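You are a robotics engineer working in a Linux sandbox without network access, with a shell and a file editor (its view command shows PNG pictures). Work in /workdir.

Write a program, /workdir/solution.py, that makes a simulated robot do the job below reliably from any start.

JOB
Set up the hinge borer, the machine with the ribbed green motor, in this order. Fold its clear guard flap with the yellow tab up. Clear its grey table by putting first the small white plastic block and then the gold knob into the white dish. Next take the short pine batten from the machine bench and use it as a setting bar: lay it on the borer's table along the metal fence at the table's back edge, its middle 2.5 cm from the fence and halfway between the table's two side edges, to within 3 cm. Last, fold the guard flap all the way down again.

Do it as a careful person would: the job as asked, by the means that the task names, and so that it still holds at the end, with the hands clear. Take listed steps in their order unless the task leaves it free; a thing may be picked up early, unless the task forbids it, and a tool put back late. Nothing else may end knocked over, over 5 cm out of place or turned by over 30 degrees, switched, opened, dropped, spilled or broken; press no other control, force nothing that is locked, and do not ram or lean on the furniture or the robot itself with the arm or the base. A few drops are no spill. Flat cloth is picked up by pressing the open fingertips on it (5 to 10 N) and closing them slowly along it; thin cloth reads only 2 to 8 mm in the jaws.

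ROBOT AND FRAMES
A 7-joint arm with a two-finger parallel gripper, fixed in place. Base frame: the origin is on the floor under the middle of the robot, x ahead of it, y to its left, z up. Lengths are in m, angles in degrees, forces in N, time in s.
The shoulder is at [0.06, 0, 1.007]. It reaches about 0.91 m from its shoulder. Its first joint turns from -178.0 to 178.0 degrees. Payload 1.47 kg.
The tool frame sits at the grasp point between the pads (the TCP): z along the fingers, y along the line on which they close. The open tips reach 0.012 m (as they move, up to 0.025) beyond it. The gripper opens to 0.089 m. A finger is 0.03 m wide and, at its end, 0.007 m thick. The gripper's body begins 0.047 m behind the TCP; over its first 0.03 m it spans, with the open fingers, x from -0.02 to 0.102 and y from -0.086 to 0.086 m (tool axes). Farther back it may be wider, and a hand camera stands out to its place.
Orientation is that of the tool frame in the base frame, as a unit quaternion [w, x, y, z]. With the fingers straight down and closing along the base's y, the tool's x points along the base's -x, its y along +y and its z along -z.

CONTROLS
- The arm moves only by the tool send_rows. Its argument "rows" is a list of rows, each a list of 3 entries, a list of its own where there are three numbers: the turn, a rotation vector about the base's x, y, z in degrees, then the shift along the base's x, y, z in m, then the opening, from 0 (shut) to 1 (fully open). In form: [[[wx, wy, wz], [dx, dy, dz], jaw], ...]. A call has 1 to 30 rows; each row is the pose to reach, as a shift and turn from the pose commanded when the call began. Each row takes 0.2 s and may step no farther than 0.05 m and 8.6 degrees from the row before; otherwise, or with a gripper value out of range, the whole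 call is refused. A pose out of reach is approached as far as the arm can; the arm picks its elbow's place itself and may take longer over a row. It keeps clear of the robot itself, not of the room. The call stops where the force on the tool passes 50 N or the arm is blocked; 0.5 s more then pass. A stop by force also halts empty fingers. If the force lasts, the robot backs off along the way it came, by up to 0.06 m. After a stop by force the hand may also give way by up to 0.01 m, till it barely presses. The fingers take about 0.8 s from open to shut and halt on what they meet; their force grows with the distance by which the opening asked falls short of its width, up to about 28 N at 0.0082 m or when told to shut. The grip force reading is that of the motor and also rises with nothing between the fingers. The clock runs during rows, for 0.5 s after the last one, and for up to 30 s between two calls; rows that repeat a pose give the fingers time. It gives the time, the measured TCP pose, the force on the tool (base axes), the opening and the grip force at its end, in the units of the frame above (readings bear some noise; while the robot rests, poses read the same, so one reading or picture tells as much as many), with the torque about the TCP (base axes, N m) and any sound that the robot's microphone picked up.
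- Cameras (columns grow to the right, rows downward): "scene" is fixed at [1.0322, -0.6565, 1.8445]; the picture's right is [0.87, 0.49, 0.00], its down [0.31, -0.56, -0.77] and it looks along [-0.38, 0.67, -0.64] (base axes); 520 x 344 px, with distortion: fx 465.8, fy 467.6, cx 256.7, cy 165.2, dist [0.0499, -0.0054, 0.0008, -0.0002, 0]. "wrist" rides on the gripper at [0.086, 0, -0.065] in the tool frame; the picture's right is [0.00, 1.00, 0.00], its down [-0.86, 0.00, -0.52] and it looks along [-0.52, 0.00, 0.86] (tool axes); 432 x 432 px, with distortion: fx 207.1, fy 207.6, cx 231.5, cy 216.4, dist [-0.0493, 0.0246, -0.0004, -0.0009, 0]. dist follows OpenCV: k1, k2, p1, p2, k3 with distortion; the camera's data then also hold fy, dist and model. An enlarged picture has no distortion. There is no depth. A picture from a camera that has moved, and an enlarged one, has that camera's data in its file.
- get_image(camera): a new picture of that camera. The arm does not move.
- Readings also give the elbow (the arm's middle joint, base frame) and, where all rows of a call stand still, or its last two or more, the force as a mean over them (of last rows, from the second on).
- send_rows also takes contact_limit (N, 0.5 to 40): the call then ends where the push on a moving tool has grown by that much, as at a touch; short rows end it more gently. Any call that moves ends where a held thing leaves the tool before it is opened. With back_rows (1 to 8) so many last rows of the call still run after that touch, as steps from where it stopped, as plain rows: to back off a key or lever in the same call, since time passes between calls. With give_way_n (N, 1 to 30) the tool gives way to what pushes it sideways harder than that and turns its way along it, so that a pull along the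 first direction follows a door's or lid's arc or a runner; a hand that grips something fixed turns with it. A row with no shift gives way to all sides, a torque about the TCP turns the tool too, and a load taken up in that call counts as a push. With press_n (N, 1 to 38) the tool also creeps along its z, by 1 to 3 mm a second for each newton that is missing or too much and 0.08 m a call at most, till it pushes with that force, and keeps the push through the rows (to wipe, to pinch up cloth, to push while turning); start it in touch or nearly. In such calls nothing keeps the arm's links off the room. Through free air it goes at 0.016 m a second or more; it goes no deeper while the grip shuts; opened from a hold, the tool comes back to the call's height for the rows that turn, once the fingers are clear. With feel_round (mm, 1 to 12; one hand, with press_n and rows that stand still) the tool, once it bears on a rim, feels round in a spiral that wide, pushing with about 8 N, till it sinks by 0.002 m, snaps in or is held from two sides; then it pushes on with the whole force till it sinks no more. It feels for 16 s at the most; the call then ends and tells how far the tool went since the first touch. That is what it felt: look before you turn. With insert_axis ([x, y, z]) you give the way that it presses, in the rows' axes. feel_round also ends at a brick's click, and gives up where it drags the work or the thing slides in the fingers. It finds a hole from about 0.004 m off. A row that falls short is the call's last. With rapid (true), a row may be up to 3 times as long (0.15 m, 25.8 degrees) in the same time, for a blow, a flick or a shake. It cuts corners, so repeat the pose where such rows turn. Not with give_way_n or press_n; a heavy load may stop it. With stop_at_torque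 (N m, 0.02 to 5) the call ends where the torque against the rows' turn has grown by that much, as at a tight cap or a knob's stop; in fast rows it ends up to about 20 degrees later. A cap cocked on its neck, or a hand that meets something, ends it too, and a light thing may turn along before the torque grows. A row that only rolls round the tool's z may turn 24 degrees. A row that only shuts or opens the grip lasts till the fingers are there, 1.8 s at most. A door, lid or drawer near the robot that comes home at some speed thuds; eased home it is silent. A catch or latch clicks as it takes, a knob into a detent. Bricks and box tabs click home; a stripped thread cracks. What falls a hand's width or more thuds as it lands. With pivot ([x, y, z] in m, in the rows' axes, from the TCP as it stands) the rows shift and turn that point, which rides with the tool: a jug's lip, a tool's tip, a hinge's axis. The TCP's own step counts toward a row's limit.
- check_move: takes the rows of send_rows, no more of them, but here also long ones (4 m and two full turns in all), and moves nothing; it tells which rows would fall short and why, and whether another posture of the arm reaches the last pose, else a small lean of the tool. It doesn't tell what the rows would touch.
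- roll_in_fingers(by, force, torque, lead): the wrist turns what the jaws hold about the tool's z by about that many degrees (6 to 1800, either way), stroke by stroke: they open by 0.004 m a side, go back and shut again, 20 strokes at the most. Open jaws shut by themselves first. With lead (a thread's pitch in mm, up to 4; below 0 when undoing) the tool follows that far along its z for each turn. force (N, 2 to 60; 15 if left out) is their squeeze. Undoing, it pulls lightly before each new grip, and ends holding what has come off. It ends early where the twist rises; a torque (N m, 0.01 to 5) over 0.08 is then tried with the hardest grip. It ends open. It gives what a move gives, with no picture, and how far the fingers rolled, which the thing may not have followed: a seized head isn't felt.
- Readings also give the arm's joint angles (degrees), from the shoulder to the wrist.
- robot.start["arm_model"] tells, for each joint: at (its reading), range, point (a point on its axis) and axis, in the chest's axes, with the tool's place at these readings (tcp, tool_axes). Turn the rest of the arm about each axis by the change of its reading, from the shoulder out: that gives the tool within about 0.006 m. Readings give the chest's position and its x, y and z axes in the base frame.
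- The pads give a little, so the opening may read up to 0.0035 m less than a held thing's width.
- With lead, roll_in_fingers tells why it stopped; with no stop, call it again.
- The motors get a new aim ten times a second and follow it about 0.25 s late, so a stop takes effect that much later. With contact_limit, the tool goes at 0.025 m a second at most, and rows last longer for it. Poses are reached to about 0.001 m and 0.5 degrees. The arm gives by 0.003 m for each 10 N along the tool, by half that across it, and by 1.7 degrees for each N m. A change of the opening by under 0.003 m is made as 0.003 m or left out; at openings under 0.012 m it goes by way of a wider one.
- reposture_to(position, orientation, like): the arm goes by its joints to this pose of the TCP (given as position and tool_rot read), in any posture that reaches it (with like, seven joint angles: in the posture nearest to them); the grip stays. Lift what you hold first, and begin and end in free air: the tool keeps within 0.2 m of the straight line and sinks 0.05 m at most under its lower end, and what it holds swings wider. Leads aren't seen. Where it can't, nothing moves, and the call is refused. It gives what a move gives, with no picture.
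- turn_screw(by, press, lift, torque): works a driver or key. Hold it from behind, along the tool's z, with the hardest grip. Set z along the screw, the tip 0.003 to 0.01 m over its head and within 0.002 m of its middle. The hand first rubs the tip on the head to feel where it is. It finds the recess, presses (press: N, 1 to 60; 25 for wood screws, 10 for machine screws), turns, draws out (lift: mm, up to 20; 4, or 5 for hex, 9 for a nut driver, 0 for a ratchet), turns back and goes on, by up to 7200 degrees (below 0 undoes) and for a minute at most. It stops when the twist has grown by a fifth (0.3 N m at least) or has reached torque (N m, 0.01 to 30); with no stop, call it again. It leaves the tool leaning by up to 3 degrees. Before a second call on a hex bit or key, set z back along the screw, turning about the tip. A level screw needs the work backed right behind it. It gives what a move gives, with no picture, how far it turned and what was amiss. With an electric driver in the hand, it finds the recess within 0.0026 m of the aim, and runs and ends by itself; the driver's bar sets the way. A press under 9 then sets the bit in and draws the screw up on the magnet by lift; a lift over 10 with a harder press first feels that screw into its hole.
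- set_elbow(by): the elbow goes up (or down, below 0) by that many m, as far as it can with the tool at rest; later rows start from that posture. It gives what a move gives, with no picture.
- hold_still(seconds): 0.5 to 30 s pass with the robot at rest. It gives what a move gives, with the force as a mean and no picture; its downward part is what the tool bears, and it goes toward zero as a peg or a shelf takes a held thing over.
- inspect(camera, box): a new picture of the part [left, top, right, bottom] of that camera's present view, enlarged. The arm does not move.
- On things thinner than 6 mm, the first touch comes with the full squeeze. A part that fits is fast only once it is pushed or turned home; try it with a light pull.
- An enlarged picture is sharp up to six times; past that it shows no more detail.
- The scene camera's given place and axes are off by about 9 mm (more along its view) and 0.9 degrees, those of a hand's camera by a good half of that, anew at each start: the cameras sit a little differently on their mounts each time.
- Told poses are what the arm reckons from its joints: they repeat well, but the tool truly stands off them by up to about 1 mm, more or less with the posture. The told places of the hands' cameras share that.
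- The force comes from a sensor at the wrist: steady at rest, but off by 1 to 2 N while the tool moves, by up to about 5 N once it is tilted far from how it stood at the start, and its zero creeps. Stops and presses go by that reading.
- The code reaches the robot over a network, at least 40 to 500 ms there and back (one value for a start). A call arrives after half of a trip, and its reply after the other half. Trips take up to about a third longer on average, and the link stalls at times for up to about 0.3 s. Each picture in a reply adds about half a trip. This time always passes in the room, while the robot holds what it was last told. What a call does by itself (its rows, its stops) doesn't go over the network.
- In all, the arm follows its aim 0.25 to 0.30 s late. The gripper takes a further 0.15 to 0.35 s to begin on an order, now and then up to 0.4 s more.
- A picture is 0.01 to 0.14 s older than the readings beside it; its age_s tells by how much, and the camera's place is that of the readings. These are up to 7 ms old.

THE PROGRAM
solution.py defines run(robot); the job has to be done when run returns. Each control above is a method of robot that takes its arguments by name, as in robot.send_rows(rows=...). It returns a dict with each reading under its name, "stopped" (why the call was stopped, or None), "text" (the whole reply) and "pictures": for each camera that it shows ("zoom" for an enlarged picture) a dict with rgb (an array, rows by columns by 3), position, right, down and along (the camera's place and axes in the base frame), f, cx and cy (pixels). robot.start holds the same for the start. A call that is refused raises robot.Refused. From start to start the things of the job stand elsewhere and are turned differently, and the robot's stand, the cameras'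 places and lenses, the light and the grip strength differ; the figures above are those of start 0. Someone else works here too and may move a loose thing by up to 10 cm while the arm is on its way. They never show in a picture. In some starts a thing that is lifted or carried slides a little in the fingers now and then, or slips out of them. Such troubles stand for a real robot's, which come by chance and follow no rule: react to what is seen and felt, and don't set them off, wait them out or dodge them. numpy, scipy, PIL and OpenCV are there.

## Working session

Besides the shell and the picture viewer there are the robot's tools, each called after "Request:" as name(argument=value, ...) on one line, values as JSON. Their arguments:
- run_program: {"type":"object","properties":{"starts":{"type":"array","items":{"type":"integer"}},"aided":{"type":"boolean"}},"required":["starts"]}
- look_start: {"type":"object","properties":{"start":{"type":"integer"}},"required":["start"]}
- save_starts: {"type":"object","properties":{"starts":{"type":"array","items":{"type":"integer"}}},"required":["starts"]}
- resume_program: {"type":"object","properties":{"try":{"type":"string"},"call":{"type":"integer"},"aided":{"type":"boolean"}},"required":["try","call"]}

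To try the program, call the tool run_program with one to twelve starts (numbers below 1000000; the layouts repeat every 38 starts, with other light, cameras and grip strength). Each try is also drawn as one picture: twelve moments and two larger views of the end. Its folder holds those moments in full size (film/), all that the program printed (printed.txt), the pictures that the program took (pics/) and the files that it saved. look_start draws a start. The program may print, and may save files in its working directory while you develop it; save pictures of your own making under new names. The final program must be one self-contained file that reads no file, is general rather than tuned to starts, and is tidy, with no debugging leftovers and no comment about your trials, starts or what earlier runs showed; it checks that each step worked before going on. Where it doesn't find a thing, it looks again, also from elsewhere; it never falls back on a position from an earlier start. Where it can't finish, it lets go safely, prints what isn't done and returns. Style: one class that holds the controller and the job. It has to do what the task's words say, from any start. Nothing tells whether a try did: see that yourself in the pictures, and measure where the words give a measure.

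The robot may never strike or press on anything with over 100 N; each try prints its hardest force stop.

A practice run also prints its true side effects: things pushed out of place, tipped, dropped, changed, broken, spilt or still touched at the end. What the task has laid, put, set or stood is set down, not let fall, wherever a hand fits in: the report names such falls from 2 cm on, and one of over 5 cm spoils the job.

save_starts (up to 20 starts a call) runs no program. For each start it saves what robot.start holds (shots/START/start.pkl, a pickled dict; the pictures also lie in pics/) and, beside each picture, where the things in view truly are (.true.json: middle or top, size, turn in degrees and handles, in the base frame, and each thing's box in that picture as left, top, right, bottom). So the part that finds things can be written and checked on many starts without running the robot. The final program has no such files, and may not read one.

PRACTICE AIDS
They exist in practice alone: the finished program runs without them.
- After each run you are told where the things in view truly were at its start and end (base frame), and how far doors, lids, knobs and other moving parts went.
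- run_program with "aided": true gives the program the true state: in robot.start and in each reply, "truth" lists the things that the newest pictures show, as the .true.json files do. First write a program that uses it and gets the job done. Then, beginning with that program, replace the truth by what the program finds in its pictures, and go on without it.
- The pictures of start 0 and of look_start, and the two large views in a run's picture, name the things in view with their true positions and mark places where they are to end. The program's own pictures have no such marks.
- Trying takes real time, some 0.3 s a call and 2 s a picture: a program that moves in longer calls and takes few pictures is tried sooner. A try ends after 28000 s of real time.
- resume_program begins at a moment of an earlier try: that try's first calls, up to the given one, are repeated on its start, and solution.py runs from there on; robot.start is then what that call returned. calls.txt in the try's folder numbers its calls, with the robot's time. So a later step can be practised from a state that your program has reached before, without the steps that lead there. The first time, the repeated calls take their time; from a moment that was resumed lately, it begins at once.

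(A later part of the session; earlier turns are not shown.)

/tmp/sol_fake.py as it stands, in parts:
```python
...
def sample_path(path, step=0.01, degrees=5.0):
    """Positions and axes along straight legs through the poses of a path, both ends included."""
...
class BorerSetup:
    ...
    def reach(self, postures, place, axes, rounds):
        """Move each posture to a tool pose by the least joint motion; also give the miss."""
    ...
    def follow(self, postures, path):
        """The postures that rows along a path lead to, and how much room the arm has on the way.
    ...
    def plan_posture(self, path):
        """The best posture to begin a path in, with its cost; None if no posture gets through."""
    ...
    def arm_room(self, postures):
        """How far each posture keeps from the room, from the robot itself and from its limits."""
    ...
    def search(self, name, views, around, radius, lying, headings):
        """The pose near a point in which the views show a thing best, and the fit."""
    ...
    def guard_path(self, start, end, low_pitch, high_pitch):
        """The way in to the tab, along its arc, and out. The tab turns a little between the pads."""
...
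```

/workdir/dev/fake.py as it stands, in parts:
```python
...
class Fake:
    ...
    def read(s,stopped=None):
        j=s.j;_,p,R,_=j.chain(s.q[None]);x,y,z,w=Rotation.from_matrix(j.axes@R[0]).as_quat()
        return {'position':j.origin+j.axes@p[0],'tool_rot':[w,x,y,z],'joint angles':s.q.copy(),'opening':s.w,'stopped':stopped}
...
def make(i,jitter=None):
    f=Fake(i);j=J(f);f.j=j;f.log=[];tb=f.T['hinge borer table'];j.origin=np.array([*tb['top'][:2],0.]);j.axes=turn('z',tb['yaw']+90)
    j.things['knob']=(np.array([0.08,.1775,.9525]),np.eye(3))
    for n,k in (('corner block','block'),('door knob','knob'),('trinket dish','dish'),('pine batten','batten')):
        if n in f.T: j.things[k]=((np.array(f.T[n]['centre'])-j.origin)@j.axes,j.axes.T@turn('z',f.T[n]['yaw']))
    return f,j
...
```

Request:
run_program(starts=[80,85,76,77,78,79,81,82,83,84], aided=true)

```text
start 80: the program ran to its end; ended at 338 s after 151 calls; force stops 0; side effects: none; picture: runs/014_start80/film.png
truly, at the start (base frame, m): hinge borer guard middle [0.514, -0.302, 1.071], turned to -0.0 degrees (shut 0.0, open 100.0); corner block middle [0.491, -0.38, 0.95], turned -100.0 degrees; trinket dish middle [0.123, -0.532, 0.892], turned -78.0 degrees; door knob middle [0.63, -0.275, 0.952], turned 137.0 degrees; pine batten middle [0.31, -0.699, 0.894], turned 135.0 degrees; hinge borer table top [0.507, -0.295, 0.94], turned -135.0 degrees; hinge borer spindle middle [0.562, -0.35, 1.058], turned to 0.0 degrees (shut 0.0, open 360.0); hinge borer head middle [0.619, -0.407, 1.193], slid to -0.0 (shut 0.0, open 0.075)
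truly, at the end (base frame, m): hinge borer guard middle [0.514, -0.302, 1.071], turned to 0.0 degrees (shut 0.0, open 100.0); corner block middle [0.115, -0.54, 0.898], turned -140.0 degrees; trinket dish middle [0.123, -0.532, 0.892], turned -78.0 degrees; door knob middle [0.135, -0.525, 0.9], turned 33.0 degrees; pine batten middle [0.559, -0.343, 0.954], turned -135.0 degrees; hinge borer table top [0.507, -0.295, 0.94], turned -135.0 degrees; hinge borer spindle middle [0.562, -0.35, 1.058], turned to 0.0 degrees (shut 0.0, open 360.0); hinge borer head middle [0.619, -0.407, 1.193], slid to -0.0 (shut 0.0, open 0.075); spare bits drawer middle [0.487, -0.215, 0.75], slid to 0.0 (shut 0.0, open 0.338); hinge borer switch middle [0.453, -0.531, 1.004], turned to -0.0 degrees (shut 0.0, open 50.0); stay unit middle [0.682, 0.025, 0.927], turned 45.0 degrees
truly, parts that move: hinge borer guard turns from 0 (shut) to 100 (open) degrees: -0 at the start, -0 to 100 on the way, 0 at the end; hinge borer spindle turns from 0 (shut) to 360 (open) degrees: 0 at the start, 0 to 0 on the way, 0 at the end; hinge borer head slides from 0 (shut) to 75 (open) mm: -0 at the start, -0 to -0 on the way, -0 at the end; pillar drill guard turns from 0 (shut) to 95 (open) degrees: 90 at the start, 90 to 90 on the way, 90 at the end; hinge borer switch turns from 0 (shut) to 50 (open) degrees: -0 at the start, -0 to -0 on the way, -0 at the end; pillar drill spindle turns from 0 (shut) to 360 (open) degrees: 0 at the start, 0 to 0 on the way, 0 at the end; edge tape drawer slides from 0 (shut) to 338 (open) mm: 0 at the start, 0 to 0 on the way, 0 at the end; spare bits drawer slides from 0 (shut) to 338 (open) mm: 0 at the start, 0 to 0 on the way, 0 at the end
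q0.77 t338 n151 11:NOVIEW 14:none-knob 26:guard100 30:none-knob 34:none-knob 46:take-block-h38/p44/r180-True 71:take-knob-h0/p66/r0-True 88:take-batten-h-19/p30/r159-True 99:push_batten 142:guard0

start 85: the program ran to its end; ended at 332 s after 154 calls; force stops 0; side effects: none; picture: runs/014_start85/film.png
truly, at the start (base frame, m): hinge borer guard middle [0.302, 0.514, 1.071], turned to -0.0 degrees (shut 0.0, open 100.0); corner block middle [0.439, 0.446, 0.95], turned 54.0 degrees; trinket dish middle [0.566, 0.013, 0.892], turned -49.0 degrees; door knob middle [0.226, 0.689, 0.952], turned -81.0 degrees; pine batten middle [0.552, 0.327, 0.894], turned -135.0 degrees; hinge borer table top [0.295, 0.507, 0.94], turned -45.0 degrees; hinge borer spindle middle [0.35, 0.562, 1.058], turned to 0.0 degrees (shut 0.0, open 360.0); hinge borer head middle [0.407, 0.619, 1.193], slid to -0.0 (shut 0.0, open 0.075)
truly, at the end (base frame, m): hinge borer guard middle [0.302, 0.514, 1.071], turned to 0.0 degrees (shut 0.0, open 100.0); corner block middle [0.58, 0.017, 0.898], turned 8.0 degrees; trinket dish middle [0.563, 0.016, 0.892], turned -55.0 degrees; door knob middle [0.55, 0.015, 0.9], turned -179.0 degrees; pine batten middle [0.346, 0.56, 0.954], turned -45.0 degrees; hinge borer table top [0.295, 0.507, 0.94], turned -45.0 degrees; hinge borer spindle middle [0.35, 0.562, 1.058], turned to 0.0 degrees (shut 0.0, open 360.0); hinge borer switch middle [0.531, 0.454, 1.004], turned to -0.0 degrees (shut 0.0, open 50.0); hinge borer head middle [0.407, 0.619, 1.193], slid to -0.0 (shut 0.0, open 0.075); spare bits drawer middle [0.215, 0.487, 0.75], slid to 0.0 (shut 0.0, open 0.338)
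truly, parts that move: hinge borer guard turns from 0 (shut) to 100 (open) degrees: -0 at the start, -0 to 100 on the way, 0 at the end; hinge borer spindle turns from 0 (shut) to 360 (open) degrees: 0 at the start, 0 to 0 on the way, 0 at the end; hinge borer head slides from 0 (shut) to 75 (open) mm: -0 at the start, -0 to -0 on the way, -0 at the end; hinge borer switch turns from 0 (shut) to 50 (open) degrees: -0 at the start, -0 to -0 on the way, -0 at the end; spare bits drawer slides from 0 (shut) to 338 (open) mm: 0 at the start, 0 to 0 on the way, 0 at the end; edge tape drawer slides from 0 (shut) to 338 (open) mm: 0 at the start, 0 to 0 on the way, 0 at the end; pillar drill guard turns from 0 (shut) to 95 (open) degrees: 90 at the start, 90 to 90 on the way, 90 at the end; pillar drill spindle turns from 0 (shut) to 360 (open) degrees: 0 at the start, 0 to 0 on the way, 0 at the end
q0.88 t332 n154 30:guard100 39:take-block-h10/p0/r-0-True 47:sweep_out 48:drag 70:take-knob-h45/p12/r-0-True 82:drag 103:take-batten-h6/p15/r0-True 112:push_batten 149:guard1

start 76: the program ran to its end; ended at 272 s after 128 calls; force stops 0; side effects: none; picture: runs/014_start76/film.png
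truly, at the start (base frame, m): hinge borer guard middle [0.514, 0.443, 1.071], turned to -0.0 degrees (shut 0.0, open 100.0); corner block middle [0.639, 0.358, 0.95], turned -164.0 degrees; trinket dish middle [0.746, -0.052, 0.892], turned -140.0 degrees; door knob middle [0.334, 0.52, 0.952], turned 131.0 degrees; pine batten middle [0.826, 0.164, 0.894], turned -135.0 degrees; hinge borer table top [0.507, 0.437, 0.94], turned -45.0 degrees
truly, at the end (base frame, m): hinge borer guard middle [0.514, 0.443, 1.071], turned to 0.1 degrees (shut 0.0, open 100.0); corner block middle [0.735, -0.05, 0.898], turned 159.0 degrees; trinket dish middle [0.746, -0.052, 0.892], turned -140.0 degrees; door knob middle [0.769, -0.056, 0.905], turned 47.0 degrees; pine batten middle [0.556, 0.49, 0.954], turned -45.0 degrees; hinge borer table top [0.507, 0.437, 0.94], turned -45.0 degrees; hinge borer spindle middle [0.562, 0.491, 1.058], turned to 0.0 degrees (shut 0.0, open 360.0); stay unit middle [0.197, 0.58, 0.927], turned 135.0 degrees; hinge borer head middle [0.619, 0.549, 1.193], slid to -0.0 (shut 0.0, open 0.075); spare bits drawer middle [0.427, 0.416, 0.75], slid to 0.0 (shut 0.0, open 0.338)
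truly, parts that move: hinge borer guard turns from 0 (shut) to 100 (open) degrees: -0 at the start, -0 to 100 on the way, 0.1 at the end; hinge borer spindle turns from 0 (shut) to 360 (open) degrees: 0 at the start, 0 to 0 on the way, 0 at the end; hinge borer head slides from 0 (shut) to 75 (open) mm: -0 at the start, -0 to -0 on the way, -0 at the end; pillar drill spindle turns from 0 (shut) to 360 (open) degrees: 0 at the start, 0 to 0 on the way, 0 at the end; edge tape drawer slides from 0 (shut) to 338 (open) mm: 0 at the start, 0 to 0 on the way, 0 at the end; hinge borer switch turns from 0 (shut) to 50 (open) degrees: -0 at the start, -0 to -0 on the way, -0 at the end; spare bits drawer slides from 0 (shut) to 338 (open) mm: 0 at the start, 0 to 0 on the way, 0 at the end
q0.86 t272 n128 24:guard98 33:take-block-h61/p24/r-0-True 51:take-knob-h-180/p0/r0-True 67:take-batten-h0/p52/r0-True 73:push_batten 83:push_batten 100:none-batten 111:ERR-knob6 122:guard1

start 77: the program ran to its end; ended at 342 s after 156 calls; force stops 0; side effects: none; picture: runs/014_start77/film.png
truly, at the start (base frame, m): hinge borer guard middle [0.514, 0.302, 1.071], turned to -0.0 degrees (shut 0.0, open 100.0); corner block middle [0.484, 0.313, 0.95], turned -119.0 degrees; trinket dish middle [0.692, -0.132, 0.892], turned -5.0 degrees; door knob middle [0.469, 0.391, 0.952], turned -7.0 degrees; pine batten middle [0.815, 0.105, 0.894], turned -135.0 degrees; hinge borer table top [0.507, 0.295, 0.94], turned -45.0 degrees
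truly, at the end (base frame, m): hinge borer guard middle [0.514, 0.302, 1.071], turned to 0.1 degrees (shut 0.0, open 100.0); corner block middle [0.682, -0.136, 0.898], turned -175.0 degrees; trinket dish middle [0.692, -0.132, 0.892], turned -5.0 degrees; door knob middle [0.71, -0.129, 0.9], turned 20.0 degrees; pine batten middle [0.559, 0.347, 0.954], turned -45.0 degrees; hinge borer table top [0.507, 0.295, 0.94], turned -45.0 degrees; hinge borer spindle middle [0.562, 0.35, 1.058], turned to 0.0 degrees (shut 0.0, open 360.0); hinge borer head middle [0.619, 0.407, 1.193], slid to -0.0 (shut 0.0, open 0.075); spare bits drawer middle [0.427, 0.275, 0.75], slid to 0.0 (shut 0.0, open 0.338); stay unit middle [0.16, 0.477, 0.927], turned 135.0 degrees
truly, parts that move: hinge borer guard turns from 0 (shut) to 100 (open) degrees: -0 at the start, -0 to 100 on the way, 0.1 at the end; hinge borer spindle turns from 0 (shut) to 360 (open) degrees: 0 at the start, 0 to 0 on the way, 0 at the end; hinge borer head slides from 0 (shut) to 75 (open) mm: -0 at the start, -0 to -0 on the way, -0 at the end; pillar drill guard turns from 0 (shut) to 95 (open) degrees: 90 at the start, 90 to 90 on the way, 90 at the end; pillar drill spindle turns from 0 (shut) to 360 (open) degrees: 0 at the start, 0 to 0 on the way, 0 at the end; pillar drill quill slides from 0 (shut) to 70 (open) mm: -0 at the start, -0 to -0 on the way, -0 at the end; edge tape drawer slides from 0 (shut) to 338 (open) mm: 0 at the start, 0 to 0 on the way, 0 at the end; hinge borer switch turns from 0 (shut) to 50 (open) degrees: -0 at the start, -0 to -0 on the way, -0 at the end
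q0.89 t342 n156 27:guard99 36:take-block-h-74/p44/r180-True 60:take-knob-h-90/p24/r180-False 67:take-knob-h-90/p24/r180-True 90:take-batten-h0/p28/r0-True 100:push_batten 119:none-batten 151:guard0

start 78: the program ran to its end; ended at 302 s after 136 calls; force stops 0; side effects: none; picture: runs/014_start78/film.png
truly, at the start (base frame, m): hinge borer guard middle [0.577, 0.05, 1.071], turned to -0.0 degrees (shut 0.0, open 100.0); corner block middle [0.574, -0.142, 0.95], turned -86.0 degrees; trinket dish middle [0.395, -0.419, 0.892], turned 149.0 degrees; door knob middle [0.51, 0.105, 0.952], turned 50.0 degrees; pine batten middle [0.516, -0.298, 0.894], turned -180.0 degrees; hinge borer table top [0.567, 0.05, 0.94], turned -90.0 degrees; hinge borer spindle middle [0.645, 0.05, 1.058], turned to 0.0 degrees (shut 0.0, open 360.0); hinge borer head middle [0.726, 0.05, 1.193], slid to -0.0 (shut 0.0, open 0.075); hinge borer feed lever middle [0.689, -0.113, 1.509], turned to -0.0 degrees (shut 0.0, open 50.0)
truly, at the end (base frame, m): hinge borer guard middle [0.577, 0.05, 1.071], turned to -0.0 degrees (shut 0.0, open 100.0); corner block middle [0.388, -0.433, 0.898], turned -114.0 degrees; trinket dish middle [0.396, -0.417, 0.892], turned 147.0 degrees; door knob middle [0.396, -0.402, 0.9], turned 118.0 degrees; pine batten middle [0.639, 0.049, 0.954], turned 90.0 degrees; hinge borer table top [0.567, 0.05, 0.94], turned -90.0 degrees; hinge borer spindle middle [0.645, 0.05, 1.058], turned to 0.0 degrees (shut 0.0, open 360.0); stay unit middle [0.406, 0.4, 0.927], turned 90.0 degrees; hinge borer head middle [0.726, 0.05, 1.193], slid to -0.0 (shut 0.0, open 0.075); spare bits drawer middle [0.496, 0.093, 0.75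], slid to 0.0 (shut 0.0, open 0.338)
truly, parts that move: hinge borer guard turns from 0 (shut) to 100 (open) degrees: -0 at the start, -0 to 100 on the way, -0 at the end; hinge borer spindle turns from 0 (shut) to 360 (open) degrees: 0 at the start, 0 to 0 on the way, 0 at the end; hinge borer head slides from 0 (shut) to 75 (open) mm: -0 at the start, -0 to -0 on the way, -0 at the end; hinge borer feed lever turns from 0 (shut) to 50 (open) degrees: -0 at the start, -0 to -0 on the way, -0 at the end; hinge borer switch turns from 0 (shut) to 50 (open) degrees: -0 at the start, -0 to -0 on the way, -0 at the end; pillar drill guard turns from 0 (shut) to 95 (open) degrees: 90 at the start, 90 to 90 on the way, 90 at the end; pillar drill switch turns from 0 (shut) to 50 (open) degrees: -0 at the start, -0 to -0 on the way, -0 at the end; pillar drill quill slides from 0 (shut) to 70 (open) mm: -0 at the start, -0 to -0 on the way, -0 at the end
q0.83 t302 n136 33:guard99 44:take-block-h-86/p0/r0-True 62:take-knob-h-105/p35/r180-True 78:take-batten-h0/p0/r0-True 87:push_batten 107:none-batten 131:guard0

start 79: the program ran to its end; ended at 298 s after 138 calls; force stops 0; side effects: none; picture: runs/014_start79/film.png
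truly, at the start (base frame, m): hinge borer guard middle [0.577, 0.0, 1.071], turned to -0.0 degrees (shut 0.0, open 100.0); corner block middle [0.501, -0.199, 0.95], turned 56.0 degrees; trinket dish middle [0.442, -0.46, 0.892], turned 103.0 degrees; door knob middle [0.519, 0.078, 0.952], turned 51.0 degrees; pine batten middle [0.527, -0.352, 0.894], turned -180.0 degrees; hinge borer table top [0.567, 0.0, 0.94], turned -90.0 degrees; hinge borer spindle middle [0.645, 0.0, 1.058], turned to 0.0 degrees (shut 0.0, open 360.0); hinge borer head middle [0.726, 0.0, 1.193], slid to -0.0 (shut 0.0, open 0.075); hinge borer feed lever middle [0.689, -0.163, 1.509], turned to -0.0 degrees (shut 0.0, open 50.0)
truly, at the end (base frame, m): hinge borer guard middle [0.577, 0.0, 1.071], turned to 0.1 degrees (shut 0.0, open 100.0); corner block middle [0.43, -0.463, 0.898], turned 36.0 degrees; trinket dish middle [0.441, -0.455, 0.892], turned 107.0 degrees; door knob middle [0.448, -0.446, 0.9], turned 41.0 degrees; pine batten middle [0.64, 0.001, 0.954], turned 90.0 degrees; hinge borer table top [0.567, 0.0, 0.94], turned -90.0 degrees; hinge borer spindle middle [0.645, 0.0, 1.058], turned to 0.0 degrees (shut 0.0, open 360.0); stay unit middle [0.406, 0.35, 0.927], turned 90.0 degrees; hinge borer head middle [0.726, 0.0, 1.193], slid to -0.0 (shut 0.0, open 0.075); spare bits drawer middle [0.496, 0.043, 0.75], slid to 0.0 (shut 0.0, open 0.338)
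truly, parts that move: hinge borer guard turns from 0 (shut) to 100 (open) degrees: -0 at the start, -0 to 100 on the way, 0.1 at the end; hinge borer spindle turns from 0 (shut) to 360 (open) degrees: 0 at the start, 0 to 0 on the way, 0 at the end; hinge borer head slides from 0 (shut) to 75 (open) mm: -0 at the start, -0 to -0 on the way, -0 at the end; hinge borer feed lever turns from 0 (shut) to 50 (open) degrees: -0 at the start, -0 to -0 on the way, -0 at the end; hinge borer switch turns from 0 (shut) to 50 (open) degrees: -0 at the start, -0 to -0 on the way, -0 at the end; pillar drill guard turns from 0 (shut) to 95 (open) degrees: 90 at the start, 90 to 90 on the way, 90 at the end; pillar drill switch turns from 0 (shut) to 50 (open) degrees: -0 at the start, -0 to -0 on the way, -0 at the end; pillar drill quill slides from 0 (shut) to 70 (open) mm: -0 at the start, -0 to -0 on the way, -0 at the end
q0.85 t298 n138 27:guard98 36:take-block-h-125/p0/r0-True 55:take-knob-h-105/p24/r180-True 67:ERR-knob111 77:take-batten-h0/p0/r0-True 87:push_batten 104:none-batten 112:none-batten 134:guard0

start 81: the program ran to its end; ended at 300 s after 147 calls; force stops 0; side effects: none; picture: runs/014_start81/film.png
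truly, at the start (base frame, m): hinge borer guard middle [0.677, -0.05, 1.071], turned to -0.0 degrees (shut 0.0, open 100.0); corner block middle [0.629, -0.1, 0.95], turned 77.0 degrees; trinket dish middle [0.497, -0.479, 0.892], turned -66.0 degrees; door knob middle [0.655, 0.082, 0.952], turned 86.0 degrees; pine batten middle [0.741, -0.498, 0.894], turned 180.0 degrees; hinge borer table top [0.668, -0.05, 0.94], turned -90.0 degrees; hinge borer spindle middle [0.745, -0.05, 1.058], turned to 0.0 degrees (shut 0.0, open 360.0)
truly, at the end (base frame, m): hinge borer guard middle [0.677, -0.05, 1.071], turned to 0.0 degrees (shut 0.0, open 100.0); corner block middle [0.502, -0.473, 0.898], turned 60.0 degrees; trinket dish middle [0.496, -0.481, 0.892], turned -65.0 degrees; door knob middle [0.487, -0.494, 0.9], turned 61.0 degrees; pine batten middle [0.739, -0.049, 0.954], turned 90.0 degrees; hinge borer table top [0.668, -0.05, 0.94], turned -90.0 degrees; hinge borer spindle middle [0.745, -0.05, 1.058], turned to 0.0 degrees (shut 0.0, open 360.0); stay unit middle [0.527, 0.3, 0.927], turned 90.0 degrees; hinge borer head middle [0.826, -0.05, 1.193], slid to -0.0 (shut 0.0, open 0.075); spare bits drawer middle [0.596, -0.008, 0.75], slid to 0.0 (shut 0.0, open 0.338)
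truly, parts that move: hinge borer guard turns from 0 (shut) to 100 (open) degrees: -0 at the start, -0 to 100 on the way, 0 at the end; hinge borer spindle turns from 0 (shut) to 360 (open) degrees: 0 at the start, 0 to 0 on the way, 0 at the end; hinge borer switch turns from 0 (shut) to 50 (open) degrees: -0 at the start, -0 to -0 on the way, -0 at the end; edge tape drawer slides from 0 (shut) to 338 (open) mm: 0 at the start, 0 to 0 on the way, 0 at the end; hinge borer head slides from 0 (shut) to 75 (open) mm: -0 at the start, -0 to -0 on the way, -0 at the end; spare bits drawer slides from 0 (shut) to 338 (open) mm: 0 at the start, 0 to 0 on the way, 0 at the end
q0.90 t300 n147 25:guard99 32:none-block 33:take-block-h77/p35/r180-False 42:sweep_out 62:take-block-h-0/p35/r0-True 80:take-knob-h75/p0/r-0-True 96:take-batten-h-12/p41/r-15-True 103:push_batten 121:none-batten 141:guard0

start 82: the program ran to its end; ended at 354 s after 147 calls; force stops 0; side effects: none; picture: runs/014_start82/film.png
truly, at the start (base frame, m): hinge borer guard middle [0.584, -0.372, 1.071], turned to -0.0 degrees (shut 0.0, open 100.0); corner block middle [0.438, -0.398, 0.95], turned -118.0 degrees; trinket dish middle [0.199, -0.578, 0.892], turned 60.0 degrees; door knob middle [0.671, -0.329, 0.952], turned -122.0 degrees; pine batten middle [0.41, -0.778, 0.894], turned 135.0 degrees; hinge borer table top [0.578, -0.366, 0.94], turned -135.0 degrees; hinge borer spindle middle [0.633, -0.421, 1.058], turned to 0.0 degrees (shut 0.0, open 360.0)
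truly, at the end (base frame, m): hinge borer guard middle [0.584, -0.372, 1.071], turned to 0.0 degrees (shut 0.0, open 100.0); corner block middle [0.181, -0.578, 0.898], turned 175.0 degrees; trinket dish middle [0.197, -0.578, 0.892], turned 62.0 degrees; door knob middle [0.211, -0.576, 0.9], turned -130.0 degrees; pine batten middle [0.629, -0.417, 0.954], turned -135.0 degrees; hinge borer table top [0.578, -0.366, 0.94], turned -135.0 degrees; hinge borer spindle middle [0.633, -0.421, 1.058], turned to 0.0 degrees (shut 0.0, open 360.0); hinge borer head middle [0.69, -0.478, 1.193], slid to -0.0 (shut 0.0, open 0.075); spare bits drawer middle [0.558, -0.286, 0.75], slid to 0.0 (shut 0.0, open 0.338); stay unit middle [0.733, -0.045, 0.927], turned 45.0 degrees; hinge borer switch middle [0.524, -0.602, 1.004], turned to -0.0 degrees (shut 0.0, open 50.0)
truly, parts that move: hinge borer guard turns from 0 (shut) to 100 (open) degrees: -0 at the start, -0 to 100 on the way, 0 at the end; hinge borer spindle turns from 0 (shut) to 360 (open) degrees: 0 at the start, 0 to 0 on the way, 0 at the end; pillar drill spindle turns from 0 (shut) to 360 (open) degrees: 0 at the start, 0 to 0 on the way, 0 at the end; hinge borer switch turns from 0 (shut) to 50 (open) degrees: -0 at the start, -0 to -0 on the way, -0 at the end; edge tape drawer slides from 0 (shut) to 338 (open) mm: 0 at the start, 0 to 0 on the way, 0 at the end; hinge borer head slides from 0 (shut) to 75 (open) mm: -0 at the start, -0 to -0 on the way, -0 at the end; spare bits drawer slides from 0 (shut) to 338 (open) mm: 0 at the start, 0 to 0 on the way, 0 at the end
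q0.87 t354 n147 21:guard99 33:take-block-h108/p12/r0-True 49:take-knob-h-45/p35/r180-False 55:none-knob 59:sweep_out 83:take-knob-h45/p35/r180-True 102:take-batten-h-12/p41/r-15-True 109:push_batten 142:guard1

start 83: the program ran to its end; ended at 298 s after 126 calls; force stops 0; side effects: none; picture: runs/014_start83/film.png
truly, at the start (base frame, m): hinge borer guard middle [0.514, -0.514, 1.071], turned to -0.0 degrees (shut 0.0, open 100.0); corner block middle [0.344, -0.603, 0.95], turned 64.0 degrees; trinket dish middle [0.021, -0.744, 0.892], turned -175.0 degrees; door knob middle [0.629, -0.482, 0.952], turned 99.0 degrees; pine batten middle [0.248, -0.763, 0.894], turned 135.0 degrees; hinge borer table top [0.507, -0.507, 0.94], turned -135.0 degrees
truly, at the end (base frame, m): hinge borer guard middle [0.514, -0.514, 1.071], turned to -0.0 degrees (shut 0.0, open 100.0); corner block middle [0.027, -0.737, 0.898], turned 44.0 degrees; trinket dish middle [0.02, -0.739, 0.892], turned -171.0 degrees; door knob middle [0.008, -0.754, 0.903], turned 45.0 degrees; pine batten middle [0.555, -0.562, 0.954], turned -135.0 degrees; hinge borer table top [0.507, -0.507, 0.94], turned -135.0 degrees; hinge borer spindle middle [0.562, -0.562, 1.058], turned to 0.0 degrees (shut 0.0, open 360.0); stay unit middle [0.659, -0.19, 0.927], turned 45.0 degrees; hinge borer head middle [0.619, -0.619, 1.193], slid to -0.0 (shut 0.0, open 0.075); spare bits drawer middle [0.487, -0.427, 0.75], slid to 0.0 (shut 0.0, open 0.338)
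truly, parts that move: hinge borer guard turns from 0 (shut) to 100 (open) degrees: -0 at the start, -0 to 100 on the way, -0 at the end; pillar drill spindle turns from 0 (shut) to 360 (open) degrees: 0 at the start, 0 to 0 on the way, 0 at the end; hinge borer switch turns from 0 (shut) to 50 (open) degrees: -0 at the start, -0 to -0 on the way, -0 at the end; edge tape drawer slides from 0 (shut) to 338 (open) mm: 0 at the start, 0 to 0 on the way, 0 at the end; hinge borer spindle turns from 0 (shut) to 360 (open) degrees: 0 at the start, 0 to 0 on the way, 0 at the end; hinge borer head slides from 0 (shut) to 75 (open) mm: -0 at the start, -0 to -0 on the way, -0 at the end; spare bits drawer slides from 0 (shut) to 338 (open) mm: 0 at the start, 0 to 0 on the way, 0 at the end
q0.85 t298 n126 18:guard100 27:take-block-h-72/p12/r-0-True 48:take-knob-h0/p55/r0-True 72:take-batten-h-0/p28/r180-True 81:push_batten 96:none-batten 121:guard0

start 84: the program ran to its end; ended at 76 s after 27 calls; force stops 0; side effects: none; picture: runs/014_start84/film.png
truly, at the start (base frame, m): hinge borer guard middle [0.443, -0.443, 1.071], turned to -0.0 degrees (shut 0.0, open 100.0); corner block middle [0.354, -0.633, 0.95], turned -50.0 degrees; trinket dish middle [0.032, -0.664, 0.892], turned 160.0 degrees; door knob middle [0.595, -0.401, 0.952], turned -134.0 degrees; pine batten middle [0.166, -0.623, 0.894], turned 135.0 degrees; hinge borer table top [0.437, -0.437, 0.94], turned -135.0 degrees
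truly, at the end (base frame, m): hinge borer guard middle [0.443, -0.443, 1.071], turned to -0.0 degrees (shut 0.0, open 100.0); corner block middle [0.354, -0.633, 0.95], turned -50.0 degrees; trinket dish middle [0.032, -0.664, 0.892], turned 160.0 degrees; door knob middle [0.595, -0.401, 0.952], turned -134.0 degrees; pine batten middle [0.166, -0.623, 0.894], turned 135.0 degrees; hinge borer table top [0.437, -0.437, 0.94], turned -135.0 degrees; stay unit middle [0.576, -0.081, 0.927], turned 45.0 degrees; hinge borer head middle [0.548, -0.549, 1.193], slid to -0.0 (shut 0.0, open 0.075); spare bits drawer middle [0.416, -0.356, 0.75], slid to 0.0 (shut 0.0, open 0.338)
truly, parts that move: hinge borer guard turns from 0 (shut) to 100 (open) degrees: -0 at the start, -0 to -0 on the way, -0 at the end; hinge borer switch turns from 0 (shut) to 50 (open) degrees: -0 at the start, -0 to -0 on the way, -0 at the end; edge tape drawer slides from 0 (shut) to 338 (open) mm: 0 at the start, 0 to 0 on the way, 0 at the end; hinge borer head slides from 0 (shut) to 75 (open) mm: -0 at the start, -0 to -0 on the way, -0 at the end; hinge borer spindle turns from 0 (shut) to 360 (open) degrees: 0 at the start, 0 to 0 on the way, 0 at the end; spare bits drawer slides from 0 (shut) to 338 (open) mm: 0 at the start, 0 to 0 on the way, 0 at the end
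Stopped, because the guard is not folded up. Not done: fold the guard up, put the block into the dish, put the knob into the dish, lay the batten along the fence, check the dish, fold the guard down.
q0.83 t76 n27
```

```bash
cd /workdir; cut -c1-220 runs/014_start84/moves.txt | tail -32; echo; grep '^##' runs/014_start79/moves.txt | cut -c1-150 | tail -42
```

```text
## measure 3 0.83 (array([ 6.2, -4.5]), np.float64(-0.67)) [-0.0263 -0.5375  0.5533] [-6.3794  4.9106 -0.9255]
6 repo t12 [-0.145   0.0363  1.1732] z [ 0.44 -0.11 -0.89] F [ 0.2 -0.1  0. ] op 0.0888 0.0 q [-106, -41, 41, 117, 31, 70, 103] 3.3   
7 repo t14 [-0.1471  0.0975  1.1639] z [ 0.54 -0.18 -0.82] F [ 0.1 -0.2 -0.3] op 0.0888 0.0 q [-101, -51, 45, 124, 34, 62, 53] 0.7   
8 repo t16 [-0.1614  0.15    1.1598] z [ 0.66 -0.21 -0.72] F [-0.3 -0.4 -0.4] op 0.0888 0.1 q [-89, -57, 46, 131, 31, 51, 8] 3.3   
## VIEW True h-17/p44/r-0
## measure 4 0.83 (array([-1.4,  0.1]), np.float64(0.01)) [0.0163 0.0791 0.0658] [-5.7819  2.214  -3.3845]
10 repo t18 [-0.1399 -0.0026  1.1943] z [ 0.65  0.02 -0.76] F [-0.3 -0.3 -0.2] op 0.0888 0.2 q [-86, -39, 22, 127, 34, 54, -28] 3.8   
11 repo t20 [-0.1649 -0.1816  1.1603] z [ 0.68  0.13 -0.72] F [-0.1 -0.3 -0.4] op 0.0888 0.0 q [-87, -24, 0, 123, 41, 58, -68] 4.2   
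## VIEW True h11/p44/r0
## measure 5 0.83 (array([-1.4,  0. ]), np.float64(-0.04)) [0.0234 0.0406 0.0873] [-5.5557  2.1622 -3.6179]
## recognise dish 4 0.65 [-124. -449.  892.] h0 up[0. 0. 1.] err[ 0.3 -1.8  0. ] -25 tilt0 fit 0.64 shown 0.53
## recognise batten 4 0.65 [ -58. -324.  894.] h-0 up[0. 0. 1.] err[ 0.  -0.5  0. ] -0 tilt0 fit 0.44 shown 0.38
## recognise block 4 0.29 [  81. -197.  950.] h-5 up[0. 0. 1.] err[-0.1  0.3  0. ] 0 tilt0 fit 0.81 shown 0.96
## recognise knob 4 0.29 [ 87. 137. 952.] h0 up[0. 0. 1.] err[-0.8 -0.2  0.5] 89 tilt0 fit 0.42 shown 0.05
## fold_guard []
13 send t52 [-0.1648 -0.1814  1.1604] z [ 0.68  0.13 -0.72] F [ 0.1 -0.2  0. ] op 0.072 0.0 q [-87, -24, 0, 123, 41, 58, -68]    
14 repo t55 [-0.1191 -0.2184  1.1021] z [ 0.68 -0.19 -0.71] F [-0.1 -0.1  0.1] op 0.072 0.1 q [-74, -18, -2, 132, 26, 24, -46] 0.6   
15 repo t56 [-0.0661 -0.1718  1.0946] z [ 0.8  -0.33 -0.49] F [ 0.  -0.4 -0.3] op 0.072 0.0 q [-62, -13, -2, 142, 15, -9, -28] 3.5   
16 repo t58 [-0.0468 -0.0341  1.1063] z [ 0.98 -0.12 -0.18] F [ 0.1 -0.1 -0.3] op 0.072 0.2 q [-94, -10, 35, 151, -12, -44, 8] 45.5   
17 repo t60 [-0.0495 -0.0193  1.0927] z [ 0.99 -0.06 -0.14] F [ 0.  -0.4 -0.3] op 0.072 0.0 q [-66, -5, 10, 153, -11, -51, 6] 2.3   
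18 repo t61 [-0.0522  0.0002  1.0627] z [ 0.99 -0.   -0.14] F [ 0.3 -0.4 -0.2] op 0.072 0.0 q [-65, 1, 10, 154, -12, -57, 5] 22.1   
19 repo t63 [-0.052   0.0002  1.0631] z [ 0.99 -0.   -0.14] F [ 0.1 -0.3  0. ] op 0.072 0.0 q [-65, 1, 10, 154, -12, -57, 5] 31.1   
20 repo t65 [-0.0519  0.0001  1.0631] z [ 0.99 -0.   -0.14] F [ 0.4 -0.4  0. ] op 0.072 0.1 q [-65, 1, 10, 154, -12, -57, 5] 33.1   
21 repo t66 [-0.052   0.0002  1.0631] z [ 0.99 -0.   -0.14] F [ 0.1 -0.3 -0.1] op 0.072 0.2 q [-65, 1, 10, 154, -12, -57, 5] 29.1   
## withdraw []
22 send t69 [-0.087   0.0003  1.1086] z [ 0.99 -0.   -0.14] F [ 0.1 -0.4 -0.2] op 0.072 0.1 q [-65, -14, 6, 159, -19, -48, 13]    
23 repo t70 [-0.113   0.048   1.1718] z [ 0.98  0.19 -0.06] F [ 0.  -0.4 -0.2] op 0.072 0.2 q [-72, -24, 6, 155, -45, -49, 44] 4.2   
24 repo t72 [-0.1536  0.0792  1.1713] z [ 0.94  0.3  -0.18] F [ 0.1 -0.4 -0.5] op 0.072 0.1 q [-82, -32, 8, 152, -74, -51, 78] 5.3   
25 repo t73 [-0.1971  0.0644  1.1512] z [ 0.89  0.23 -0.39] F [ 0.2 -0.4 -0.4] op 0.072 0.1 q [-91, -40, 9, 146, -100, -52, 98] 4.0   
26 repo t74 [-0.2535  0.0088  1.1272] z [ 0.81 -0.03 -0.59] F [ 0.1 -0.1 -0.1] op 0.072 0.0 q [-101, -49, 11, 141, -125, -55, 116] 1.0   
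27 send t76 [-0.2535  0.0088  1.1272] z [ 0.81 -0.03 -0.59] F [ 0.3 -0.3  0. ] op 0.0888 0.1 q [-101, -49, 11, 141, -125, -55, 116]    
## VIEW True h-2/p54/r-0

## put_down_in_dish []
## recognise dish 1 0.12 [-129. -463.  892.] h0 up[0. 0. 1.] err[-5.  -2.1 -0. ] 76 tilt0 fit 0.62 shown 0.72
## recognise block 1 0.12 [-136. -467.  898.] h31 up[-0.  0.  1.] err[-2.7 -0.4 -0. ] 3 tilt0 fit 0.28 shown 0.62
## find ['knob']
##
## recognise knob 1 0.13 [ -54. -356.  920.] h0 up[0. 0. 1.] err[62.7 89.3 20.5] -41 tilt0 fit 0.26 shown 0.42
## VIEW True h-25/p34/r-1
## recognise knob 1 0.13 [-117. -445.  900.] h-44 up[-0. -0.  1.] err[0.  0.5 0.5] -85 tilt0 fit 0.49 shown 1.00
## lay_batten []
## TAKE batten h0/p0/r0 (0.034, 0.062)
## recognise batten 1 0.12 [ -39. -352.  894.] h-180 up[0. 0. 1.] err[-0.8 -0.8 -0. ] 0 tilt0 fit 0.25 shown 0.91
## recognise batten 1 0.12 [ -40. -352.  894.] h180 up[0. 0. 1.] err[-2.3 -1.1 -0. ] -0 tilt0 fit 0.34 shown 0.88
## TOOK True
## find ['batten']
## recognise batten 1 0.13 [-113.    3.  954.] h90 up[0. 0. 1.] err[ 0.7  0.9 -0. ] 0 tilt0 fit 0.33 shown 0.47
## VIEW True h0/p34/r0
## recognise batten 1 0.13 [-114.    1.  954.] h90 up[0. 0. 1.] err[ 0.5 -0.8 -0. ] -0 tilt0 fit 0.42 shown 1.00
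## push_batten []
## recognise batten 1 0.12 [-115.    2.  954.] h90 up[0. 0. 1.] err[-0.8 -0.3 -0. ] 0 tilt0 fit 0.26 shown 0.56
## recognise batten 1 0.12 [-115.    1.  954.] h91 up[0. 0. 1.] err[-0.8 -0.8 -0. ] 0 tilt0 fit 0.27 shown 0.50
## find ['batten']
## VIEW True h0/p49/r0
## recognise batten 1 0.13 NONE None
## VIEW True h0/p59/r0
## recognise batten 1 0.13 [ 75.  -1. 954.] h90 up[0. 0. 1.] err[ 0.9 -3.2 -0. ] 0 tilt0 fit 0.44 shown 0.75
## VIEW True h25/p44/r-0
## recognise batten 1 0.13 NONE None
## VIEW True h-50/p44/r0
## recognise batten 1 0.13 [ 74.  -1. 954.] h90 up[0. 0. 1.] err[-0.1 -2.7 -0. ] -0 tilt0 fit 0.36 shown 0.36
## recognise batten 4 0.13 [ 75.  -1. 954.] h90 up[0. 0. 1.] err[ 0.9 -2.9 -0. ] 0 tilt0 fit 0.47 shown 0.36
## check_dish []
## find ['dish']
## VIEW True h-25/p34/r0
## recognise dish 1 0.13 [-125. -455.  892.] h0 up[0. 0. 1.] err[-1.2 -0.7 -0. ] 73 tilt0 fit 0.64 shown 1.00
## find ['block']
## recognise block 1 0.13 [-136. -463.  898.] h37 up[-0.  0.  1.] err[-1.5  0.1 -0. ] 0 tilt0 fit 0.78 shown 1.00
## find ['knob']
## recognise knob 1 0.13 [-117. -445.  900.] h-44 up[-0. -0.  1.] err[0.  0.5 0.5] -85 tilt0 fit 0.43 shown 1.00
## fold_guard []
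## guard 0.0 0.0 0.1
## withdraw []
## VIEW True h-25/p54/r0
```

Request:
save_starts(starts=[84])

```text
shots/84: start.pkl, pics/000_scene.true.json, pics/000_wrist.true.json
```

```bash
cd /workdir; sed -n 14,22p runs/014_start84/calls.txt | cut -c1-330
```

```text
14 54.6 s reposture_to
15 56.3 s reposture_to
16 58.0 s reposture_to
17 59.5 s reposture_to
18 60.8 s reposture_to
19 62.8 s reposture_to
20 64.6 s reposture_to
21 66.4 s reposture_to
22 68.6 s send_rows
```

```bash
cd /workdir; export OMP_NUM_THREADS=1 OPENBLAS_NUM_THREADS=1; cat > dev/t10.py <<'E'
from fake import *
f,j=make(84);print(j.limits, j.shoulder)
for q in ([-87,-24,0,123,41,58,-68],[-65,1,10,154,-12,-57,5]):
  f.q=np.array(q,float);j.reading=f.read()
  for low,high in ((82,45),(74,40),(88,52),(74,52)):
    path=j.guard_path(0,103,low,high);pl=j.plan_posture(path)
    if pl:
        tr,room=j.follow(pl[0][None],path);print(low,high,pl[0].round(),round(pl[1],2),room,tr[:,0][[0,3,6,-4,-1]].round().astype(int).tolist())
    else: print(low,high,None)
q=np.array([[-65,1,10,154,-12,-57,5.]]);path=j.guard_path(0,103,82,45)
for p,R in zip(*sample_path(path,.025,8)):
    q,m=j.reach(q,p,R,3);print(q.round(),m.round(4),j.arm_room(q))
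E
python3 dev/t10.py; grep -h "repo" runs/014_*/moves.txt | awk '{for(i=1;i<=NF;i++) if($i ~ /\]$/ && $(i+1) ~ /^[0-9.]+$/ && i>20) print $(i+1)}' | sort -n | awk '{a[NR]=$1} END{print NR, a[int(NR*.5)],a[int(NR*.9)],a[int(NR*.97)],a[int(NR*.99)],a[NR]}'
```

```text
[[-175.  175.]
 [-116.  118.]
 [-175.  175.]
 [  -3.  181.]
 [-175.  175.]
 [ -95.  178.]
 [-175.  175.]] [-0.576  0.042  1.007]
82 45 [-34.   1. -21. 154. -12. -57.   6.] 1.2 [0.024] [[-34, 1, -21, 154, -12, -57, 6], [-34, 4, -21, 148, -13, -53, 8], [-34, -6, -21, 150, -14, -39, 6], [-23, -22, -25, 129, -12, 25, 4], [-24, -26, -23, 127, -13, 33, 4]]
74 40 [-32.  -8. -23. 153. -13. -40.   4.] 1.1 [0.026] [[-32, -8, -23, 153, -13, -40, 4], [-31, -3, -24, 147, -15, -37, 8], [-31, -11, -23, 148, -16, -24, 7], [-21, -20, -26, 124, -11, 33, 3], [-22, -23, -24, 121, -12, 41, 3]]
88 52 [-35.   9. -20. 153. -11. -70.   7.] 1.27 [0.023] [[-35, 9, -20, 153, -11, -70, 7], [-35, 10, -20, 148, -11, -64, 8], [-35, 0, -20, 151, -13, -51, 6], [-27, -23, -23, 136, -13, 13, 4], [-28, -29, -21, 135, -15, 21, 5]]
74 52 [-30.  -8. -24. 153. -13. -40.   4.] 1.07 [0.026] [[-30, -8, -24, 153, -13, -40, 4], [-29, -2, -26, 147, -15, -39, 8], [-29, -9, -25, 149, -14, -29, 5], [-28, -23, -21, 135, -11, 14, 3], [-30, -29, -19, 135, -12, 21, 3]]
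82 45 [-41.   1. -14. 154. -12. -57.   6.] 0.55 [0.024] [[-41, 1, -14, 154, -12, -57, 6], [-41, 4, -14, 148, -13, -53, 7], [-41, -5, -14, 150, -15, -39, 8], [-17, -23, -31, 129, -18, 26, 8], [-18, -28, -28, 127, -19, 34, 9]]
74 40 [-44.  -7. -12. 153. -15. -40.   7.] 0.62 [0.026] [[-44, -7, -12, 153, -15, -40, 7], [-44, -2, -12, 147, -16, -37, 9], [-43, -10, -14, 147, -23, -25, 14], [-8, -23, -38, 123, -21, 35, 10], [-9, -27, -35, 121, -21, 42, 10]]
88 52 [-33.   9. -23. 153. -11. -70.   7.] 0.6 [0.023] [[-33, 9, -23, 153, -11, -70, 7], [-33, 10, -23, 147, -11, -64, 8], [-32, 0, -23, 151, -13, -51, 6], [-29, -23, -21, 136, -11, 13, 2], [-30, -29, -19, 135, -12, 21, 3]]
74 52 [-33.  -8. -22. 153. -13. -40.   5.] 0.48 [0.026] [[-33, -8, -22, 153, -13, -40, 5], [-32, -2, -23, 147, -15, -39, 8], [-32, -9, -22, 149, -15, -30, 7], [-26, -23, -23, 135, -14, 14, 5], [-28, -29, -21, 135, -15, 21, 5]]
[[-65.   1.  10. 154. -12. -57.   5.]] [0.] [0.024]
[[-65.   4.  10. 151. -11. -57.   4.]] [0.] [0.029]
[[-64.   7.  11. 147. -10. -56.   3.]] [0.] [0.033]
[[-65.   4.  10. 148. -11. -52.   5.]] [0.] [0.032]
[[-65.   1.  10. 149. -13. -48.   6.]] [0.] [0.031]
[[-66.  -2.  10. 150. -15. -44.   9.]] [0.] [0.03]
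[[-66.  -5.   9. 150. -18. -39.  12.]] [0.] [0.03]
[[-66.  -8.   8. 150. -23. -35.  16.]] [0.] [0.031]
[[-65. -10.   6. 149. -28. -30.  21.]] [0.] [0.031]
[[-63. -12.   2. 147. -36. -26.  27.]] [0.] [0.033]
[[-58. -14.  -4. 145. -46. -21.  35.]] [0.] [0.036]
[[-45. -15. -17. 142. -60. -15.  47.]] [0.] [0.04]
[[-18. -21. -41. 139. -70.  -4.  52.]] [0.] [0.044]
[[ -9. -26. -46. 139. -63.   4.  44.]] [0.] [0.044]
[[ -4. -29. -48. 138. -59.  10.  39.]] [0.] [0.045]
[[ -1. -31. -49. 136. -55.  16.  35.]] [0.] [0.045]
[[  2. -32. -49. 134. -52.  20.  32.]] [0.] [0.043]
[[  4. -33. -49. 132. -49.  25.  30.]] [0.] [0.043]
[[  6. -33. -50. 129. -46.  29.  27.]] [0.] [0.042]
[[  8. -32. -50. 127. -43.  33.  25.]] [0.] [0.043]
[[  9. -32. -51. 125. -42.  35.  24.]] [0.] [0.043]
[[  8. -34. -48. 125. -42.  38.  24.]] [0.] [0.041]
[[  6. -37. -45. 125. -42.  41.  24.]] [0.] [0.039]
447 2.0 5.9 11.6 24.6 45.5
```

```bash
cd /workdir; python3 - <<'E'
import glob,re,numpy as np
R=[]
for f in glob.glob('runs/01[34]_*/moves.txt'):
    for l in open(f):
        m=re.search(r'^(\d+) repo.* q (\[.*?\]) ([\d.]+)',l)
        if m: R.append((float(m[3]),eval(m[2]),f[5:-10],m[1]))
R.sort(reverse=True)
for r in R[:26]: print(r)
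q=np.array([r[1] for r in R]);d=np.array([r[0] for r in R])
for lo,hi in((0,5),(5,10),(10,20),(20,40),(40,120)):
    m=(abs(q[:,1])>=lo)&(abs(q[:,1])<hi);print('q2',lo,m.sum(),np.percentile(d[m],[50,90]))
E
```

```text
(45.5, [-94, -10, 35, 151, -12, -44, 8], '014_start84', '16')
(36.2, [19, -60, -36, 138, -15, 54, -23], '014_start78', '19')
(35.5, [61, -57, -41, 138, -66, 53, 46], '013_start48', '121')
(33.1, [-65, 1, 10, 154, -12, -57, 5], '014_start84', '20')
(31.5, [41, -25, -34, 149, 18, -40, -33], '013_start60', '17')
(31.1, [-65, 1, 10, 154, -12, -57, 5], '014_start84', '19')
(29.1, [-65, 1, 10, 154, -12, -57, 5], '014_start84', '21')
(24.6, [12, 0, -26, 84, 43, 104, 142], '014_start81', '5')
(23.4, [-72, -55, 49, 128, 21, 54, 25], '014_start80', '11')
(22.1, [-65, 1, 10, 154, -12, -57, 5], '014_start84', '18')
(22.0, [83, 0, -3, 83, 17, 116, -14], '013_start47', '1')
(21.9, [0, -12, -12, 140, -6, -11, 56], '014_start80', '117')
(16.2, [75, -68, -43, 137, -77, 67, 51], '013_start60', '115')
(15.1, [-90, -57, 52, 144, 105, 29, -72], '014_start80', '17')
(14.1, [-15, -1, -2, 87, 22, 70, -57], '014_start81', '73')
(13.0, [-16, 2, -25, 104, -2, 56, 19], '014_start83', '52')
(12.4, [-92, -4, -9, 109, -155, -50, 131], '014_start80', '127')
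(12.2, [64, -5, -29, 52, 46, 80, -104], '014_start77', '49')
(11.6, [87, -4, -11, 86, -15, 92, -86], '014_start85', '14')
(11.5, [80, 0, -56, 86, 20, 113, 48], '013_start47', '5')
(10.9, [-11, -4, -21, 121, 41, 18, -2], '014_start83', '50')
(10.6, [31, 0, -14, 117, 55, 50, -88], '014_start76', '104')
(10.0, [64, 8, -21, 67, 15, 80, -93], '014_start77', '50')
(9.9, [32, -22, 0, 139, -117, -12, 108], '014_start85', '130')
(9.8, [-50, -26, -12, 141, -121, -12, 107], '014_start80', '125')
(9.5, [24, -5, 2, 109, -23, 101, -41], '014_start79', '57')
q2 0 66 [ 4.15 13.55]
q2 5 68 [2.5  7.33]
q2 10 118 [1.7 4.2]
q2 20 234 [1.45 4.07]
q2 40 173 [1.9  4.78]
```

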